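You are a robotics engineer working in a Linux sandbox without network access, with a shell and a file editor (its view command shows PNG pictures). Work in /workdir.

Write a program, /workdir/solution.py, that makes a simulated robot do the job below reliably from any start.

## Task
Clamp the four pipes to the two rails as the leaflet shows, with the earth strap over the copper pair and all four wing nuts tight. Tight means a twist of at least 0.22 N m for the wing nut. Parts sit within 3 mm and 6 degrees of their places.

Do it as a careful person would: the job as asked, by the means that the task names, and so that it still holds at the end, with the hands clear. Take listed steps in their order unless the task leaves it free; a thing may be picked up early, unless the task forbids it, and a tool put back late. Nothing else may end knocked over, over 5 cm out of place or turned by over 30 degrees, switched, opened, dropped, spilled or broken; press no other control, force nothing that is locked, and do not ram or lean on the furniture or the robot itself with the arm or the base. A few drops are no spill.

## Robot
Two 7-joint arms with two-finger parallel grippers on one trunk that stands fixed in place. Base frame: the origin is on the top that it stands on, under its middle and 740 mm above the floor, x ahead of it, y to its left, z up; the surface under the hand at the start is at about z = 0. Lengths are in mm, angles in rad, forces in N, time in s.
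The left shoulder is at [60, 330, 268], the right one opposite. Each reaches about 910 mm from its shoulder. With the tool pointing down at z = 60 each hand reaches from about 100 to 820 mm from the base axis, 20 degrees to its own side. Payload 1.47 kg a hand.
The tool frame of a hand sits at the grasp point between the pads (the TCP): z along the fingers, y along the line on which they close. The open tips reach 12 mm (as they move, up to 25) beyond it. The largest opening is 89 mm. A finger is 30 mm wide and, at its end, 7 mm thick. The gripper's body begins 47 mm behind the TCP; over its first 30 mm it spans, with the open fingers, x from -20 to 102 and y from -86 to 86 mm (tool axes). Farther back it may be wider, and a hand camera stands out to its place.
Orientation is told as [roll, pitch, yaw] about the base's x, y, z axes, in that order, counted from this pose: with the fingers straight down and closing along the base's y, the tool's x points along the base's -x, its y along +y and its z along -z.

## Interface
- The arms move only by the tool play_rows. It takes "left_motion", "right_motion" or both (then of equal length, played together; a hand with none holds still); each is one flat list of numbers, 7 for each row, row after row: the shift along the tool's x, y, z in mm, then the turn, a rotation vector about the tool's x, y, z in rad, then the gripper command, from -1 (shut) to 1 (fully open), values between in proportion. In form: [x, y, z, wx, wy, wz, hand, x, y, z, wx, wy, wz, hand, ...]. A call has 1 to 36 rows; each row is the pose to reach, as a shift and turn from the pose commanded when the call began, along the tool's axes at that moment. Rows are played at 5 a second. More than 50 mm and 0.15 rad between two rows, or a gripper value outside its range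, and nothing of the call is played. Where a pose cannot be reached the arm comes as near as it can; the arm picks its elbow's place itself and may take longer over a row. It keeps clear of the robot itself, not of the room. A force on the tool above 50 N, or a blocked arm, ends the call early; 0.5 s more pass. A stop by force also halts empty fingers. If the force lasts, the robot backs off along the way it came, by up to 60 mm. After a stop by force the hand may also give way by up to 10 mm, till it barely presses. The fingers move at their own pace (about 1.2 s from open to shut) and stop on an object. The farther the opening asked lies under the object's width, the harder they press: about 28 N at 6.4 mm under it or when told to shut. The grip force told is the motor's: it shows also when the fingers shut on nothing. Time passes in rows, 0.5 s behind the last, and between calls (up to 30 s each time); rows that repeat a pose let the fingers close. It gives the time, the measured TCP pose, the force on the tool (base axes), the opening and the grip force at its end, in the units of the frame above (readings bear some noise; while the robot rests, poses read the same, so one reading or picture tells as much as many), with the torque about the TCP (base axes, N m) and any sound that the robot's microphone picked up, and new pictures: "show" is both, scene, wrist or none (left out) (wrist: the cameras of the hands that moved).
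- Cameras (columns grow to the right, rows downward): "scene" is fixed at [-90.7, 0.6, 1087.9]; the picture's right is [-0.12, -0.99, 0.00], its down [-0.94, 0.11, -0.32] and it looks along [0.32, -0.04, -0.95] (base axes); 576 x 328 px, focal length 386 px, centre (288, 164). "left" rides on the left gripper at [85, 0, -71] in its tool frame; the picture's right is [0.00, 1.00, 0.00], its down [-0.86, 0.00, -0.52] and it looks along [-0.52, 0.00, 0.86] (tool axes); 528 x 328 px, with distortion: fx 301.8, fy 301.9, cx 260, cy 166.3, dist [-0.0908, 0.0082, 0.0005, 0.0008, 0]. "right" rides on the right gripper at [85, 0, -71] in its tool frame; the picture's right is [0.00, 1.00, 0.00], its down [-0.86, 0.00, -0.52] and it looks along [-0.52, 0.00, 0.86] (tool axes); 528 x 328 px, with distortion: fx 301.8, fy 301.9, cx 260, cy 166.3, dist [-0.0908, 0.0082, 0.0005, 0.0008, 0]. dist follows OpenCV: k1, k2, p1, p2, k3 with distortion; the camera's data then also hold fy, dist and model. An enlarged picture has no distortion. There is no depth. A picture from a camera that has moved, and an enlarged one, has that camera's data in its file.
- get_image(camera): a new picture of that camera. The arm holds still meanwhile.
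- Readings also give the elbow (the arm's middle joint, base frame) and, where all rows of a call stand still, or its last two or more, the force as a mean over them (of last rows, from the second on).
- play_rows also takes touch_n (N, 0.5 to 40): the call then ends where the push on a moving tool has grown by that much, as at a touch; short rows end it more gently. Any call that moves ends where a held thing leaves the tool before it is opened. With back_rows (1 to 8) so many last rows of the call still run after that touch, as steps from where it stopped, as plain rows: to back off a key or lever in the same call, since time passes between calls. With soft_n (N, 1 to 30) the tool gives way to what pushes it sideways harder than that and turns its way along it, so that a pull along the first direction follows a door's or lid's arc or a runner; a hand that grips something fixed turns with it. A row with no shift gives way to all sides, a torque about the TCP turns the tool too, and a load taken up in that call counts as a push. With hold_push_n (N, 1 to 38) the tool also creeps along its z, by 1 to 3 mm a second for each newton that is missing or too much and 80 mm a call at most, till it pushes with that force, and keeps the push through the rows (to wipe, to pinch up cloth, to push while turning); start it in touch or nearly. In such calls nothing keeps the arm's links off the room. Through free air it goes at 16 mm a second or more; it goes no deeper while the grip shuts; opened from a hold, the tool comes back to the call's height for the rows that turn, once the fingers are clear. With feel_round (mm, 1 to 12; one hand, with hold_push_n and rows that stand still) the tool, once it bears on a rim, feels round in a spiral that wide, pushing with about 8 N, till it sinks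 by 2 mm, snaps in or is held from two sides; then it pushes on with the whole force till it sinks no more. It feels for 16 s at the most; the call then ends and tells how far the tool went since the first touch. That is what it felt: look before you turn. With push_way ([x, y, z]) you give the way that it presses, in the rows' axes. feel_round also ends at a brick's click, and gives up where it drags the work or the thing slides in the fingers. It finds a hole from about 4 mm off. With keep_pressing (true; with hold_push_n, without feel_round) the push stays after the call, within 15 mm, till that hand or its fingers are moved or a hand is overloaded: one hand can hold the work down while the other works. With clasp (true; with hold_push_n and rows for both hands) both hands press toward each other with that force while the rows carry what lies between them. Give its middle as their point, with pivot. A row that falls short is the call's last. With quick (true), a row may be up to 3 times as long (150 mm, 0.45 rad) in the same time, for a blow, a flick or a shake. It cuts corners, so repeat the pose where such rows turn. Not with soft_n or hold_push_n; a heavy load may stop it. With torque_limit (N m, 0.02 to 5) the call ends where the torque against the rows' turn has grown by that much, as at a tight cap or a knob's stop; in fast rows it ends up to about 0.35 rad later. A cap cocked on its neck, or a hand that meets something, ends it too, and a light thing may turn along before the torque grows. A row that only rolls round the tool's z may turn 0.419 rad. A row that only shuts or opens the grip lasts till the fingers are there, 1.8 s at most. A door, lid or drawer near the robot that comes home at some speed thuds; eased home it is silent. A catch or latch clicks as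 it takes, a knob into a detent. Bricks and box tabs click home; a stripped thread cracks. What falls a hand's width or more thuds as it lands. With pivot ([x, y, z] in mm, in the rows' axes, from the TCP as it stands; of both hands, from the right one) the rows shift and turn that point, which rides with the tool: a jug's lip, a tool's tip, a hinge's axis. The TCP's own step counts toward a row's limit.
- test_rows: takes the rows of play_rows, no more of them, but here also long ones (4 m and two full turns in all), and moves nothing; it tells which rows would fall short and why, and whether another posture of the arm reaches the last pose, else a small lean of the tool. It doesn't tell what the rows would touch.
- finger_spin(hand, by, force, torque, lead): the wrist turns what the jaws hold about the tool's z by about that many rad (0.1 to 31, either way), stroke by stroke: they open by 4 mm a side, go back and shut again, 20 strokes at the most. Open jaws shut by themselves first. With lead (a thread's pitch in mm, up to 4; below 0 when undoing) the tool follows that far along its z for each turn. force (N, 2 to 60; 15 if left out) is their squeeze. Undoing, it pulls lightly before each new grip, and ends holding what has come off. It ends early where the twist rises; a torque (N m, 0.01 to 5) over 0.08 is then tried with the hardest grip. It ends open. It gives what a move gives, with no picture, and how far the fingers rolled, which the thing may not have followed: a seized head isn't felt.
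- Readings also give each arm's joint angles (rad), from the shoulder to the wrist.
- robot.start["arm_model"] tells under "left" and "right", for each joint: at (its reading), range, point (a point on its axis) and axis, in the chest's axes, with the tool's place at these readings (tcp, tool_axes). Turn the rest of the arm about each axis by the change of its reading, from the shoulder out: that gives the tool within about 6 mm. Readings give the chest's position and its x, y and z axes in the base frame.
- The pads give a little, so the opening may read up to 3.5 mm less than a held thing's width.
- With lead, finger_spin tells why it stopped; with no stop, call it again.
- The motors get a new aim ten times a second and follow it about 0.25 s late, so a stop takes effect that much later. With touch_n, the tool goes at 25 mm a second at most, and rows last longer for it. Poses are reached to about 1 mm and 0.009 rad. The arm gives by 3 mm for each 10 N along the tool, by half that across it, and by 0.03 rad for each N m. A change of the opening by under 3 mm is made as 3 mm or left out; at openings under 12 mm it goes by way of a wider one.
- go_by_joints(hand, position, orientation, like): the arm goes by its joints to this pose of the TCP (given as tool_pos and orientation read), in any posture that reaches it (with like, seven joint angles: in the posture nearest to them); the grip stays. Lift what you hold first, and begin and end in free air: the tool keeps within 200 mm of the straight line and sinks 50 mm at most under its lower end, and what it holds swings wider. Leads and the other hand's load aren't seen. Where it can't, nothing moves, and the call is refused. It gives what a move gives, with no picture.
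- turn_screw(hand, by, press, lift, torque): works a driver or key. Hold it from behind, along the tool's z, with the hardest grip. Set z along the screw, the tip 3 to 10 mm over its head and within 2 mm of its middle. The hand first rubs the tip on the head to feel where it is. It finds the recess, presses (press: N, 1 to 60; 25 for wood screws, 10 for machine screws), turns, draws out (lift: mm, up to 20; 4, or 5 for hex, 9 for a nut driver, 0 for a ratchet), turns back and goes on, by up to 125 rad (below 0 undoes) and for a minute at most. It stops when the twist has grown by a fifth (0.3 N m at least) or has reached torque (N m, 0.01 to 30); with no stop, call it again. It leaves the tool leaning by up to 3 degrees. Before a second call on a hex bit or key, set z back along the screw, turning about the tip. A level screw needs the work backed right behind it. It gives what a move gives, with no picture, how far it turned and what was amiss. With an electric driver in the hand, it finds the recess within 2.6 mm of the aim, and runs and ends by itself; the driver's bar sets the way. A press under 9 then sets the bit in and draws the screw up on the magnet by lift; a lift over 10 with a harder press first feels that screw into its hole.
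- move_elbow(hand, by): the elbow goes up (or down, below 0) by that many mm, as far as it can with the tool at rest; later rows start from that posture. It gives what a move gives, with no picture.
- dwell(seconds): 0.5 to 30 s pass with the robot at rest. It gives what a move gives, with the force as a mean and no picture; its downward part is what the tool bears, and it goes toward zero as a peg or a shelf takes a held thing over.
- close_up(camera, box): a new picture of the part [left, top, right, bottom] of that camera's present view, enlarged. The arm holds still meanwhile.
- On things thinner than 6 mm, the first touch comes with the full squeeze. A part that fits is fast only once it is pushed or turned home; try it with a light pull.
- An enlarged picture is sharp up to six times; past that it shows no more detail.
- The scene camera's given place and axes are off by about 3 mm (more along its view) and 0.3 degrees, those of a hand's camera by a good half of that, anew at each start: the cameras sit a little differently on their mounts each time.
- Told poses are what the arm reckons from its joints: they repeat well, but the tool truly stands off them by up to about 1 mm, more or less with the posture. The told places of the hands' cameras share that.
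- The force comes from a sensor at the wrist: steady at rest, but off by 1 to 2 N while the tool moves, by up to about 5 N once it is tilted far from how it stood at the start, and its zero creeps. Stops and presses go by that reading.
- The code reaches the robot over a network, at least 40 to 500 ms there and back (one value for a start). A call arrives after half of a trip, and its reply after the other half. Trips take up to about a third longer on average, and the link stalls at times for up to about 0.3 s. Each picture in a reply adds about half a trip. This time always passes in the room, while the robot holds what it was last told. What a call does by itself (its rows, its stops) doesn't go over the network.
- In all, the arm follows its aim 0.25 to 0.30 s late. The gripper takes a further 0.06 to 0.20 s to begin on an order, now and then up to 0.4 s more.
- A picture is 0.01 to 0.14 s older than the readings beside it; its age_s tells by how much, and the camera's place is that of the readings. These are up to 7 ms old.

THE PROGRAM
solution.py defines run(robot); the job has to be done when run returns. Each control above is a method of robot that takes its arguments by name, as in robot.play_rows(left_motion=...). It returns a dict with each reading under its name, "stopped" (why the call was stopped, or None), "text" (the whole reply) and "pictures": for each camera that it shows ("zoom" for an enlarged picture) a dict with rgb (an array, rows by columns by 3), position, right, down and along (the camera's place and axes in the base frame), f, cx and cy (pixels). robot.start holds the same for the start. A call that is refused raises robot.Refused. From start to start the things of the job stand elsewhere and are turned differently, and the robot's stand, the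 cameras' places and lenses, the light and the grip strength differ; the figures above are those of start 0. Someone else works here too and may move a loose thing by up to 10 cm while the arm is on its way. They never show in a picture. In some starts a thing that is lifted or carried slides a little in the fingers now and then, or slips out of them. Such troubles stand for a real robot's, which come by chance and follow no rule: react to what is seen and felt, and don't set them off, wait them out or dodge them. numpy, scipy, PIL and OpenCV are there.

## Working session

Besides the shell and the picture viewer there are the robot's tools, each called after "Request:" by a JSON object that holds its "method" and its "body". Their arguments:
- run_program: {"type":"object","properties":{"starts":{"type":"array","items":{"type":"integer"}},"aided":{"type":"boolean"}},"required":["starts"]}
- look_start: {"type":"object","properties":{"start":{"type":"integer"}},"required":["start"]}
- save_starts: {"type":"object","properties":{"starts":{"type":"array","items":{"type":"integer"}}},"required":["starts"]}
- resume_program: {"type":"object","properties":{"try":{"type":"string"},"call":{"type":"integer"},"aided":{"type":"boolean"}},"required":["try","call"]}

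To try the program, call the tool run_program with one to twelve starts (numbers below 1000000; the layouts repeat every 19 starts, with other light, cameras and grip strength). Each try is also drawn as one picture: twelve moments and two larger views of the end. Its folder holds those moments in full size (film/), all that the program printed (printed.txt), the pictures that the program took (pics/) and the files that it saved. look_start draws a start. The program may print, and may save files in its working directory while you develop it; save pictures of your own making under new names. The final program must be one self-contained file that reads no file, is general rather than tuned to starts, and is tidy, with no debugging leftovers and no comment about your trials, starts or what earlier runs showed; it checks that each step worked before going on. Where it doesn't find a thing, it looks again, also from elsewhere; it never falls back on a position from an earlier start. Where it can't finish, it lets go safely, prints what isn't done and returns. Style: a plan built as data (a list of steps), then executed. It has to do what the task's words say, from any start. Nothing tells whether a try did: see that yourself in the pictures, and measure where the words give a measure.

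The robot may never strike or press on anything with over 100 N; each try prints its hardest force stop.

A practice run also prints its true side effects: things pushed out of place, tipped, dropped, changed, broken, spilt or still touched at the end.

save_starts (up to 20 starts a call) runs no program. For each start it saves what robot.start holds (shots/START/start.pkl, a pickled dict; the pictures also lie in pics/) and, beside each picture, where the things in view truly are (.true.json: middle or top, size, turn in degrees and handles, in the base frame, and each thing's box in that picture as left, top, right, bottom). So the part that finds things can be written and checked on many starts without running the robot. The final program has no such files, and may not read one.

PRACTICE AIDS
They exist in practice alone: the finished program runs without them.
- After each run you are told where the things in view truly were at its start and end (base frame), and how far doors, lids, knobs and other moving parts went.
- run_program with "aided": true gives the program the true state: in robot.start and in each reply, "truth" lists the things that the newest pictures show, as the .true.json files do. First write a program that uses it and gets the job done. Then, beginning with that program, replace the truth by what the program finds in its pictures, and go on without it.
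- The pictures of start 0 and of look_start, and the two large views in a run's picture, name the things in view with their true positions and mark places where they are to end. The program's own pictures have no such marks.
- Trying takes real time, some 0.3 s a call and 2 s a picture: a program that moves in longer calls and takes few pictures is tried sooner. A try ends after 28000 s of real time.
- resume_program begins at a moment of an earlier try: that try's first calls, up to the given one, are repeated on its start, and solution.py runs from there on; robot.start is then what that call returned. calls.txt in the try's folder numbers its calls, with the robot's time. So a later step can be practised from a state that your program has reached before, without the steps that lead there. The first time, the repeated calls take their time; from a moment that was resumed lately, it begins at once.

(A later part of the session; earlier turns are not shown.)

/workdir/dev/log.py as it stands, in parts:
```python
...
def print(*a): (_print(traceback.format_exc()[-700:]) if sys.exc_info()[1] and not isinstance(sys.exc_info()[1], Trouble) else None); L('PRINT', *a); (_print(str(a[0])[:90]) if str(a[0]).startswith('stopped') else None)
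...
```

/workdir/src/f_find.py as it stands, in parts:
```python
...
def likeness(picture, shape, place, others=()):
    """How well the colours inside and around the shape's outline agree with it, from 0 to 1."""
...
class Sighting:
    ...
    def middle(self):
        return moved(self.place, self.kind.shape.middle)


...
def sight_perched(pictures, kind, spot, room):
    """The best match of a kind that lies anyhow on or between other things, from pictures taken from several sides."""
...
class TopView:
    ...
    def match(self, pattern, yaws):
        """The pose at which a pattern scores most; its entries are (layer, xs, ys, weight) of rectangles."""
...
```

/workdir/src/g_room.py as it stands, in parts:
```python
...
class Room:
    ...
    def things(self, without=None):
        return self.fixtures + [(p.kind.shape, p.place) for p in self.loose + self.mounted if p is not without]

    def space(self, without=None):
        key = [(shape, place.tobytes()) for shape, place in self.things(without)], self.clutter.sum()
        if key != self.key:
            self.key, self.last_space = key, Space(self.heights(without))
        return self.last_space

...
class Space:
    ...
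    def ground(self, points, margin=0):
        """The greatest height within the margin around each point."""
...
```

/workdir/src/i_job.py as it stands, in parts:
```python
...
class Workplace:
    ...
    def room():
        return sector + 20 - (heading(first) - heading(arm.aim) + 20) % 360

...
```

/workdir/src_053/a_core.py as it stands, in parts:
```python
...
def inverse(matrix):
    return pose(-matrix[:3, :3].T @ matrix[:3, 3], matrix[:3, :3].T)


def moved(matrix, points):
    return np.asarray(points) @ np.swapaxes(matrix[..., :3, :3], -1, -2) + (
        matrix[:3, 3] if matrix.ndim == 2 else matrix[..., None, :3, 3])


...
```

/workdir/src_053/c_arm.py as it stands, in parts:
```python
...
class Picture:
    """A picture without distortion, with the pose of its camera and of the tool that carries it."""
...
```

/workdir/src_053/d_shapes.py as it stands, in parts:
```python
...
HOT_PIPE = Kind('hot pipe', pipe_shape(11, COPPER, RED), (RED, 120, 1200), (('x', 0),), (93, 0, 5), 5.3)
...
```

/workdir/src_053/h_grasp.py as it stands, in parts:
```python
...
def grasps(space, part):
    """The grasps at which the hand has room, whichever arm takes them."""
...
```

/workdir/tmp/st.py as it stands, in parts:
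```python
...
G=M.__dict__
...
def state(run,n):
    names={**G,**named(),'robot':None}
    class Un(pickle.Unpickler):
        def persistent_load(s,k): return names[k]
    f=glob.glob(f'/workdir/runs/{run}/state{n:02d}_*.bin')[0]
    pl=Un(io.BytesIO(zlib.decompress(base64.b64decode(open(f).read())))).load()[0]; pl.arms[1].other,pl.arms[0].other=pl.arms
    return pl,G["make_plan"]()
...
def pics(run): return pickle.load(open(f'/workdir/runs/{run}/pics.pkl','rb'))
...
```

View /workdir/runs/058_start41/film.png

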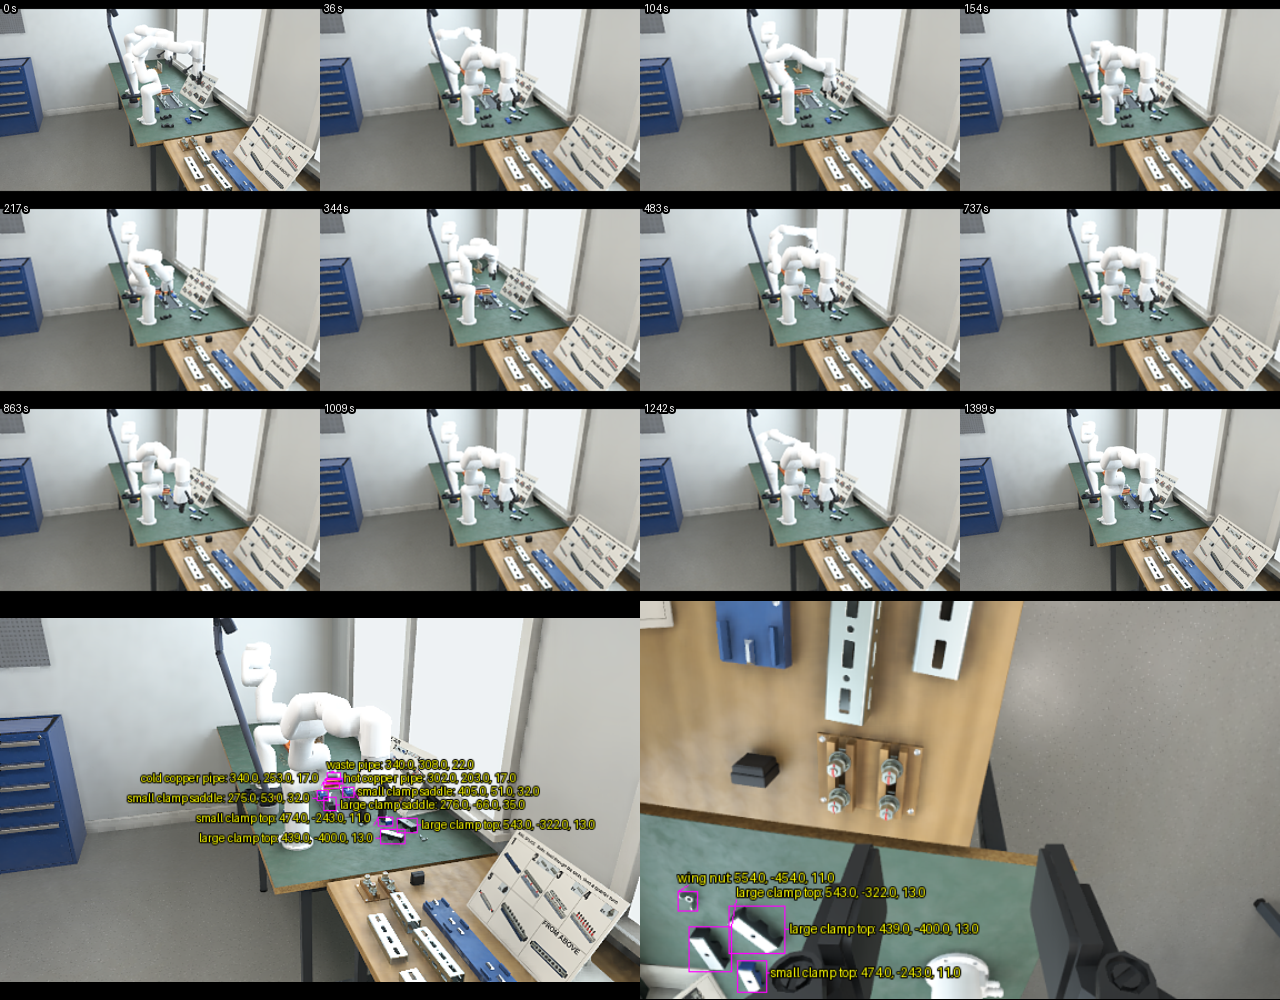

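```bash
cd /workdir/tmp; cat > t28.py <<'E'
from st import *
for run in ('058_start41','058_start46'):
    place,plan=state(run,5)
    print(run,[(p.kind.name,p.middle.round().tolist(),round(p.quality,2)) for p in place.room.loose])
    part=max((p for p in place.room.loose if p.kind is HOT_PIPE),key=lambda p:p.quality); sp=place.room.space(without=part)
    print(len(grasps(sp,part)), part.place.round(2).tolist())
    print(sp.ground(part.middle+np.array([(0,y,0) for y in range(-40,41,4)])))
E
python3 t28.py; grep -nE 'PRINT|SEARCH|found|perched' ../runs/058_start46/log.txt | head -40 | cut -c1-170
```

```text
058_start41 [('large top', [441.0, -401.0, 13.0], np.float64(0.89)), ('large top', [545.0, -322.0, 13.0], np.float64(0.85)), ('wing nut', [446.0, 158.0, 7.0], np.float64(0.95)), ('earth strap', [73.0, 145.0, 10.0], np.float64(0.95)), ('small top', [106.0, -32.0, 11.0], np.float64(0.9)), ('waste pipe', [342.0, 368.0, 22.0], np.float64(0.98)), ('waste pipe', [341.0, 307.0, 22.0], np.float64(0.95)), ('cold pipe', [341.0, 253.0, 17.0], np.float64(0.91)), ('wing nut', [275.0, 644.0, 7.0], np.float64(0.34)), ('wing nut', [216.0, 623.0, 7.0], np.float64(0.31)), ('wing nut', [342.0, 622.0, 7.0], np.float64(0.3)), ('wing nut', [274.0, 704.0, 7.0], np.float64(0.32)), ('wing nut', [215.0, 744.0, 7.0], np.float64(0.31)), ('wing nut', [404.0, 655.0, 7.0], np.float64(0.33)), ('wing nut', [346.0, 678.0, 7.0], np.float64(0.32)), ('hot pipe', [339.0, 203.0, 17.0], np.float64(0.9)), ('hot pipe', [337.0, 183.0, 17.0], np.float64(0.36)), ('small top', [473.0, -243.0, 10.0], np.float64(0.87)), ('small top', [454.0, -417.0, 11.0], np.float64(0.4)), ('wing nut', [520.0, 250.0, 11.0], 0.9), ('wing nut', [359.0, -250.0, 11.0], 0.9), ('wing nut', [560.0, -450.0, 11.0], 0.9)]
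0 [[1.0, -0.0, -0.0, 338.62], [0.0, 1.0, 0.0, 202.7], [0.0, -0.0, 1.0, 17.1], [0.0, 0.0, 0.0, 1.0]]
[ 0.   0.   0.  26.5 27.6 28.  27.6 26.5 22.5  6.   6.   6.   6.   6.   6.   6.   6.   6.   6.   6.  22.8]
058_start46 [('wing nut', [553.0, -471.0, 7.0], np.float64(0.35)), ('large saddle', [239.0, -400.0, 13.0], np.float64(0.39)), ('waste pipe', [340.0, 207.0, 22.0], np.float64(0.98)), ('earth strap', [124.0, 111.0, 10.0], np.float64(0.84)), ('wing nut', [342.0, 647.0, 7.0], np.float64(0.31)), ('wing nut', [342.0, 528.0, 7.0], np.float64(0.3)), ('wing nut', [407.0, 552.0, 7.0], np.float64(0.36)), ('wing nut', [404.0, 611.0, 7.0], np.float64(0.35)), ('wing nut', [339.0, 580.0, 7.0], np.float64(0.36)), ('hot pipe', [340.0, 103.0, 17.0], np.float64(0.93)), ('small top', [450.0, -300.0, 10.0], np.float64(0.9)), ('wing nut', [87.0, -76.0, 7.0], np.float64(0.88)), ('small top', [-15.0, 331.0, 10.0], np.float64(0.35)), ('wing nut', [153.0, -74.0, 7.0], np.float64(0.91)), ('wing nut', [43.0, -230.0, 7.0], np.float64(0.86)), ('waste pipe', [340.0, 269.0, 22.0], np.float64(0.97)), ('cold pipe', [340.0, 153.0, 17.0], np.float64(0.97)), ('large top', [326.0, -359.0, 13.0], np.float64(0.9)), ('small top', [280.0, -536.0, 10.0], np.float64(0.88)), ('wing nut', [250.0, 205.0, 7.0], np.float64(0.53)), ('waste pipe', [322.0, 269.0, 22.0], np.float64(0.46)), ('large top', [336.0, 235.0, 13.0], np.float64(0.3)), ('large top', [389.0, 268.0, 13.0], np.float64(0.59)), ('large top', [389.0, 208.0, 13.0], np.float64(0.55)), ('cold pipe', [346.0, 128.0, 17.0], np.float64(0.34)), ('large top', [415.0, -409.0, 13.0], np.float64(0.91)), ('wing nut', [93.0, -441.0, 7.0], np.float64(0.94)), ('wing nut', [310.0, -321.0, 7.0], np.float64(0.33)), ('wing nut', [278.0, 614.0, 7.0], np.float64(0.34)), ('wing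 nut', [218.0, 578.0, 7.0], np.float64(0.39)), ('wing nut', [216.0, 519.0, 7.0], np.float64(0.36)), ('wing nut', [280.0, 554.0, 7.0], np.float64(0.33))]
0 [[1.0, 0.0, -0.0, 339.59], [-0.0, 1.0, -0.0, 103.12], [0.0, 0.0, 1.0, 17.09], [0.0, 0.0, 0.0, 1.0]]
[ 0.   0.   6.   6.   6.   6.   6.   6.   6.   6.   6.   6.   6.  24.8 27.6 28.  28.  27.6 24.8  6.  25.1]
8:[133|69] PRINT drops ['small saddle on the near rail', 'hot pipe in the left grooves', 'large top on the near rail', 'wing nut on the near small top']
10:[145|78] PRINT DROPPED small saddle [-37.4  60.7 154.5]
11:[145|78] PRINT small saddle on the near rail: dropped
12:[145|78] SEARCH small saddle [303.2 -49.1 154. ] {}
13:[153|82] found [ 196. -201.] q0.93 u1.0; [ 341. -163.] q0.93 u1.0
26:[211|116] PRINT done: small saddle on the near rail
28:[227|124] PRINT small saddle on the far rail: no hand gets at the small saddle
29:[227|124] SEARCH small saddle [ 340.6 -109.8   -0.5] {'thorough': True}
30:[294|147]   perched small saddle at [-55.  -0.] 4 views: [-68.   -8.6   7.6] [-0.1  1.   0.1] q0.53
31:[317|155]   perched small saddle at [55. -0.] 4 views: [ 60.3 -25.2   4.9] [-0.6  0.8 -0. ] q0.49
32:[338|163]   perched small saddle at [-55. 115.] 4 views: [-61.   91.6  20.5] [ 0.1 -0.1  1. ] q0.56
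33:[376|177]   perched small saddle at [ 55. 115.] 4 views: [59.7 69.9  9.2] [-0.6  0.7 -0.2] q0.41
34:[408|189]   perched small saddle at [ -55. -115.] 4 views: [-70.2 -66.7   5.5] [ 0.5  0.8 -0.2] q0.46
35:[429|197]   perched small saddle at [  55. -115.] 4 views: [ 67.8 -90.4   8.6] [ 0.1 -1.   0.1] q0.54
36:[575|258] found [ 339. -160.] q1.00 u1.0
50:[613|289] PRINT done: small saddle on the far rail
65:[663|324] PRINT done: large saddle on the near rail
84:[733|375] PRINT done: large saddle on the far rail
85:[733|375] PRINT done: room beside the plate
90:[765|391] SEARCH hot pipe [309.4 103.1  17.4] {}
91:[767|393] found [302. 104.] q0.93 u1.0
97:[797|407] SEARCH hot pipe [332.6  96.1  17. ] {}
98:[810|413] found [304. 106.] q0.96 u1.0
104:[841|427] SEARCH hot pipe [335.1 101.5  17. ] {}
105:[854|433] found [304. 108.] q0.95 u1.0
111:[884|447] SEARCH hot pipe [334.5 107.6  17.2] {}
112:[900|455] found [304. 103.] q0.83 u1.0
117:[920|465] SEARCH hot pipe [336.2 104.9  17. ] {}
118:[921|467] found [335. 103.] q0.76 u1.0
119:[921|467] SEARCH hot pipe [ 340.6 -109.8   -0.5] {'thorough': True}
120:[969|486]   perched hot pipe at [-55.  -0.] 4 views: [-74.7   1.8  24.5] [-0.   0.1  1. ] q0.72
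121:[969|486] found [335. 103.] q0.76 u1.0; [ 266. -108.] q0.72 u1.0
122:[969|486] PRINT hot pipe in the left grooves: no hot pipe is to be had
123:[969|486] SEARCH hot pipe [ 340.6 -109.8   -0.5] {'thorough': True}
124:[1011|502]   perched hot pipe at [-55.  -0.] 4 views: [-69.5  -9.8  40.1] [0.  0.2 1. ] q0.51
125:[1030|510]   perched hot pipe at [55. -0.] 4 views: [64.8 43.  16.9] [-0.2 -0.   1. ] q0.60
126:[1076|527]   perched hot pipe at [ -55. -115.] 4 views: [   1.2 -137.9    7.9] [ 0. -0.  1.] q0.55
127:[1104|538]   perched hot pipe at [ 55. 115.] 4 views: [75.7 63.  18.5] [-0.2  0.1  1. ] q0.49
128:[1131|549]   perched hot pipe at [-55. 115.] 4 views: [-73.   62.3   9.5] [-0.1 -0.   1. ] q0.50
129:[1150|557]   perched hot pipe at [  55. -115.] 4 views: [ 74.2 -62.    9.5] [0.1 0.  1. ] q0.68
```

```bash
cd /workdir; sed -n 26,29p runs/058_start46/log.txt | cut -c1-250; sed -n 36,42p runs/058_start46/log.txt | cut -c1-200; echo; grep -E 'PRINT|SEARCH|found|perched|inspect|PICK|PUSH' runs/058_start45/log.txt | sed -n '/DROPPED/,$p' | head -42 | cut -c1-170;  echo; grep -E 'PRINT|SEARCH|found|perched|inspect|PICK|PUSH' runs/058_start43/log.txt | sed -n '/DROPPED earth/,$p' | head -16 | cut -c1-170
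```

```text
[211|116] PRINT done: small saddle on the near rail
[227|124] inspect small saddle [ 339.  -160.    12.7] moved [-1.5  3.3  1.6] q1.00 up1.00 
[227|124] PRINT small saddle on the far rail: no hand gets at the small saddle
[227|124] SEARCH small saddle [ 340.6 -109.8   -0.5] {'thorough': True}
[575|258] found [ 339. -160.] q1.00 u1.0
[583|263] inspect small saddle [ 339.1 -161.7   13.3] moved [ 0.  -1.7  0.6] q0.83 up1.00 
[585|265] PICK small saddle right w 76.0 [ 339.1 -161.7   27.3] b8 l0 cost 4.1 direct
[587|266]     play r {'touch_n': 4} [ 339.2 -162.    27.4] F [ 0.  -0.2 -0.1] Tz 0.0 w 88.9 q7 0.394 
[591|269]   load [-0.1 -0.3  1.3  0.3 -0.   0. ] borne 0.80 w76.0 
[596|276]   stud [ 0.  -0.1  0. ] 0.68
[599|279]   stud [0. 0. 0.] 0.65

[220|151] PRINT DROPPED large saddle [-98.5 -34.5 194.4]
[220|151] PRINT large saddle on the near rail: dropped
[220|151] SEARCH large saddle [242.4  55.7 194.5] {}
[259|168]   perched large saddle at [-55.   0.] 4 views: [-56.4  15.7  11.8] [ 0.  -1.   0.2] q0.58
[288|180]   perched large saddle at [ -55. -115.] 4 views: [-65.3 -80.5   6.5] [-0. -0. -1.] q0.48
[322|195]   perched large saddle at [-55. 115.] 4 views: [-64.6  86.2  15.5] [-0.4 -0.   0.9] q0.61
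[343|203]   perched large saddle at [55.  0.] 4 views: [71.1 11.7 14.2] [ 0.   0.1 -1. ] q0.47
[379|218]   perched large saddle at [  55. -115.] 4 views: [ 74.1 -80.7  10.3] [-0.   0.4 -0.9] q0.47
[413|233]   perched large saddle at [ 55. 115.] 4 views: [66.8 86.2 16.1] [-0.4 -0.1  0.9] q0.61
[541|289] found [ 234. -319.] q0.90 u1.0
[556|297] inspect large saddle [ 233.2 -318.7   13.7] moved [-0.7  0.5  0.3] q0.91 up1.00 
[558|299] PICK large saddle left w 30.0 [ 233.3 -313.    39.2] b-91 l20 cost 4.7 direct
[583|321] PRINT done: large saddle on the near rail
[591|327] PRINT large saddle on the far rail: the large saddle isn't where it was seen
[591|327] SEARCH large saddle [96.5 21.6 15. ] {}
[672|360]   perched large saddle at [-55.   0.] 4 views: [-61.  -18.6  30. ] [-0.1 -0.2  1. ] q0.58
[700|371]   perched large saddle at [ -55. -115.] 4 views: [-70.3 -80.1  18.5] [0.4 0.3 0.9] q0.61
[732|386]   perched large saddle at [-55. 115.] 4 views: [-63.   79.   29.8] [-0.1 -0.1  1. ] q0.45
[753|394]   perched large saddle at [55.  0.] 4 views: [71.2 -7.9 14.3] [-0.   0.1 -1. ] q0.46
[786|409]   perched large saddle at [  55. -115.] 4 views: [ 74.1 -80.9  10.3] [-0.   0.4 -0.9] q0.48
[820|422]   perched large saddle at [ 55. 115.] 4 views: [66.7 85.  17.9] [-0.3 -0.1  1. ] q0.55
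[944|478] found 
[944|478] SEARCH large saddle [340.9  90.2   0.1] {'thorough': True}
[948|480] found [96. 26.] q0.66 u1.0
[964|488] PRINT large saddle on the far rail: the large saddle isn't where it was seen
[964|488] SEARCH large saddle [95.8 26.3 13.5] {}
[1053|521]   perched large saddle at [-55.   0.] 4 views: [-65.8  39.4  17.5] [0.4 0.1 0.9] q0.52
[1080|533]   perched large saddle at [ -55. -115.] 4 views: [-70.4 -80.1  17.6] [0.4 0.3 0.9] q0.64
[1080|533] found [270.  10.] q0.64 u0.9
[1080|533] SEARCH large saddle [340.9  90.2   0.1] {'thorough': True}
[1193|572]   perched large saddle at [-55.   0.] 4 views: [-60.8 -16.6  23.6] [ 0.1 -0.2  1. ] q0.56
[1213|580]   perched large saddle at [55.  0.] 4 views: [75.8 -9.8  9.7] [-0. -1.  0.] q0.62
[1241|591]   perched large saddle at [ -55. -115.] 4 views: [-64.4 -56.1  48.9] [-0.1  0.1  1. ] q0.38
[1287|611]   perched large saddle at [  55. -115.] 4 views: [ 60.7 -59.7  10.1] [ 0.   1.  -0.1] q0.52
[1316|624]   perched large saddle at [-55. 115.] 4 views: [-64.4  85.9  18.4] [-0.4 -0.   0.9] q0.57
[1337|632]   perched large saddle at [ 55. 115.] 4 views: [66.7 86.  16.7] [-0.4 -0.1  0.9] q0.59
[1494|699] found [270.  10.] q0.64 u0.9
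[1494|699] PRINT large saddle on the far rail: no large saddle is to be had
[1494|699] SEARCH large saddle [340.9  90.2   0.1] {'thorough': True}
[1531|713] found [270.  10.] q0.64 u0.9; [97. 21.] q0.59 u0.0
[1531|713] PRINT large saddle on the far rail: no large saddle is to be had
[1531|713] SEARCH large saddle [340.9  90.2   0.1] {'thorough': True}

[877|626] PRINT DROPPED earth strap [ 33.8  39.4 168.4]
[877|626] PRINT earth strap over the copper pair: dropped
[877|626] SEARCH earth strap [373.7 127.8 168.9] {}
[913|643]   perched earth strap at [55. -0.] 4 views: [ 94.3 -48.   32.1] [-0.3  0.9 -0.1] q0.57
[933|651]   perched earth strap at [ 55. 115.] 4 views: [18.8 61.  38. ] [ 0.1  0.2 -1. ] q0.56
[957|661]   perched earth strap at [-55.  -0.] 4 views: [-22.3 -56.9  46.1] [ 0.1 -0.1  1. ] q0.54
[976|669]   perched earth strap at [-55. 115.] 4 views: [-22.7  60.7  36.8] [-0.1  0.1 -1. ] q0.55
[1010|683]   perched earth strap at [  55. -115.] 4 views: [ 20.4 -54.8  46.4] [-0.1  0.2 -1. ] q0.55
[1033|693]   perched earth strap at [ -55. -115.] 4 views: [-22.9 -58.7  71.4] [-0.   0.1  1. ] q0.49
[1062|705] found [329.  83.] q0.55 u0.0
[1062|705] SEARCH earth strap [340.1  88.2   0.5] {'thorough': True}
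[1126|732]   perched earth strap at [55. -0.] 4 views: [83.4  2.  32.8] [ 0.1 -1.   0. ] q0.64
[1126|732] found [329.  83.] q0.55 u0.0; [424.  91.] q0.64 u0.0
[1126|732] PRINT earth strap over the copper pair: no earth strap is to be had
[1126|732] SEARCH earth strap [340.1  88.2   0.5] {'thorough': True}
[1186|754]   perched earth strap at [55. -0.] 4 views: [ 24.7 -56.6  55.1] [ 0.1  0.2 -1. ] q0.62
```

```bash
cd /workdir/tmp; cat v.py; python3 v.py 058_start45 327 480 488 713; cp a.png b0.png;  python3 v.py 058_start43 637 639 641 643; python3 -c "
import cv2,numpy as np
a,b=cv2.imread('b0.png'),cv2.imread('a.png'); print(a.shape,b.shape); cv2.imwrite('a.png',np.vstack([a,b]))"
```

```text
"""v.py RUN n1 n2 ... : montage of raw pictures by call number -> tmp/a.png"""
import sys,pickle,cv2,numpy as np
ps={p['n']:p for p in pickle.load(open(f'/workdir/runs/{sys.argv[1]}/pics.pkl','rb'))}
ims=[]
for n in sys.argv[2:]:
    k=min(ps,key=lambda k:abs(k-int(n))); im=cv2.resize(ps[k]['pic']['rgb'][:,:,:3],(528,328))[:,:,::-1].copy()
    cv2.putText(im,str(k),(4,20),0,0.7,(0,255,255),2); ims.append(im)
c=3 if len(ims)>4 or len(ims)==3 else min(2,len(ims))
while len(ims)%c: ims.append(ims[0]*0)
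cv2.imwrite('/workdir/tmp/a.png',np.vstack([np.hstack(ims[i:i+c]) for i in range(0,len(ims),c)]))
(656, 1056, 3) (656, 1056, 3)
```

View /workdir/tmp/a.png

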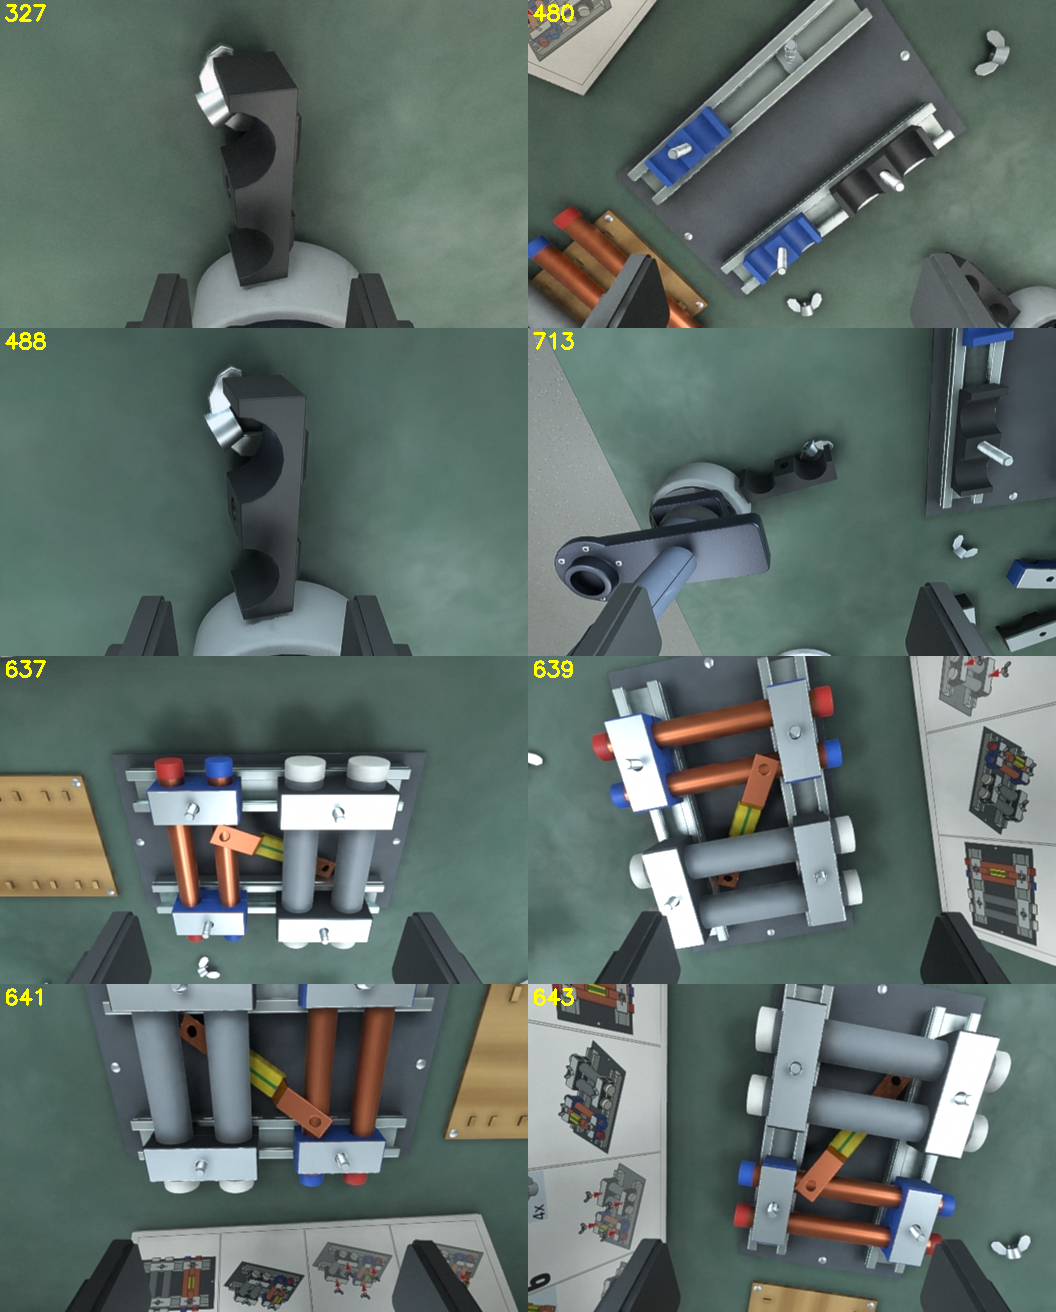

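```bash
cd /workdir/tmp; cat > ds4.py <<'E'
from st import *
import re
KINDS={k.name:k for k in G.values() if isinstance(k,Kind)}
def cases(run,limit=99):
    ps=pics(run); done=0; out=[]
    for l in open(f'/workdir/runs/{run}/log.txt'):
        done+='PRINT done' in l
        m=re.match(r'\[\d+\|(\d+)\]\s+perched (.*) at \[(.*?)\] (\d) views',l)
        if m:
            n,kind,xy,k=int(m[1]),KINDS[m[2]],list(map(float,m[3].split())),int(m[4])
            room=state(run,done)[0].room; room.loose=[p for p in room.loose if p.quality>.7 and p.kind is not kind]
            spot=moved(room.fixtures[-1][1],(*xy,40))
            yield n,kind,spot,room,[Picture(v['pic'],v['opening'],v['mount']) for v in ps if v['n']<=n][-k:]
            limit-=1
            if not limit: return
if __name__=='__main__':
  for a in sys.argv[1:]:
    run,lim=a.split(':')
    for n,kind,spot,room,P_ in cases(run,int(lim)):
        x=sight_perched(P_,kind,spot,room); pts=moved(x.place,kind.shape.points)
        print(run,n,kind.name,moved(inverse(room.fixtures[-1][1]),x.middle).round(),f"q{x.quality:.2f} l{np.mean([likeness(q,kind.shape,x.place,room.things()[5:]) for q in P_]):.2f} sunk{(pts[:,2]<room.space().ground(pts)-3).mean():.2f}",flush=True)
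E
python3 ds4.py 058_start41:3 058_start46:12 > o1 2>&1 & python3 ds4.py 058_start45:9 058_start43:9 > o2 2>&1; wait; cat o1 o2; python3 - <<'E'
from st import *
place,plan=state('058_start46',1)
print([(p.kind.name,p.middle.round().tolist(),round(p.quality,2)) for p in place.room.loose if abs(p.middle[0]-340)<120 and abs(p.middle[1]+110)<170])
E
```

```text
058_start41 194 large saddle [-10. -27.  17.] q0.90 l0.95 sunk0.00
058_start41 229 large saddle [60. 56. 21.] q0.54 l0.20 sunk0.62
058_start41 241 large saddle [-19. -26.  17.] q0.90 l0.75 sunk0.00
058_start46 147 small saddle [ -1. -52.  15.] q0.94 l1.00 sunk0.00
058_start46 155 small saddle [ -1. -52.  15.] q0.92 l1.00 sunk0.00
058_start46 163 small saddle [-61.  92.  21.] q0.55 l0.53 sunk0.62
058_start46 177 small saddle [60. 75.  9.] q0.41 l0.02 sunk0.56
058_start46 189 small saddle [-70. -65.   9.] q0.43 l0.01 sunk0.56
058_start46 197 small saddle [ 68. -90.   9.] q0.54 l0.00 sunk0.66
058_start46 486 hot pipe [-75.   2.  24.] q0.70 l0.00 sunk0.61
058_start46 502 hot pipe [-62. -16.  35.] q0.52 l0.00 sunk0.48
058_start46 510 hot pipe [69. 14. 32.] q0.61 l0.00 sunk0.51
058_start46 527 hot pipe [-76. -62.   7.] q0.57 l0.00 sunk0.72
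058_start46 538 hot pipe [75. 63. 19.] q0.51 l0.00 sunk0.49
058_start46 549 hot pipe [-73.  62.  15.] q0.53 l0.00 sunk0.60
058_start45 168 large saddle [-56.  16.  12.] q0.58 l0.45 sunk0.65
058_start45 180 large saddle [-64. -81.   9.] q0.48 l0.54 sunk0.64
058_start45 195 large saddle [-65.  86.  15.] q0.61 l0.25 sunk0.75
058_start45 203 large saddle [71. 12. 14.] q0.48 l0.39 sunk0.46
058_start45 218 large saddle [ 66. -81.  23.] q0.47 l0.55 sunk0.20
058_start45 233 large saddle [67. 86. 16.] q0.61 l0.24 sunk0.74
058_start45 360 large saddle [-68.  -7.  29.] q0.48 l0.67 sunk0.52
058_start45 371 large saddle [-71. -82.  14.] q0.61 l0.68 sunk0.68
058_start45 386 large saddle [-64.  86.  17.] q0.61 l0.24 sunk0.74
058_start43 157 large saddle [ 8. -2. 17.] q0.85 l0.96 sunk0.00
058_start43 643 earth strap [ 24. -57.  52.] q0.58 l0.08 sunk0.42
058_start43 651 earth strap [19. 61. 38.] q0.56 l0.00 sunk0.52
058_start43 661 earth strap [-22. -57.  46.] q0.54 l0.00 sunk0.53
058_start43 669 earth strap [-22.  61.  38.] q0.51 l0.00 sunk0.54
058_start43 683 earth strap [ 20. -55.  46.] q0.55 l0.09 sunk0.44
058_start43 693 earth strap [-23. -59.  71.] q0.49 l0.01 sunk0.15
058_start43 732 earth strap [83.  2. 33.] q0.64 l0.03 sunk0.58
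058_start43 754 earth strap [ 25. -57.  55.] q0.62 l0.07 sunk0.33
[('small saddle', [345.0, -146.0, 38.0], np.float64(0.42)), ('small saddle', [341.0, -163.0, 11.0], np.float64(0.93))]
```

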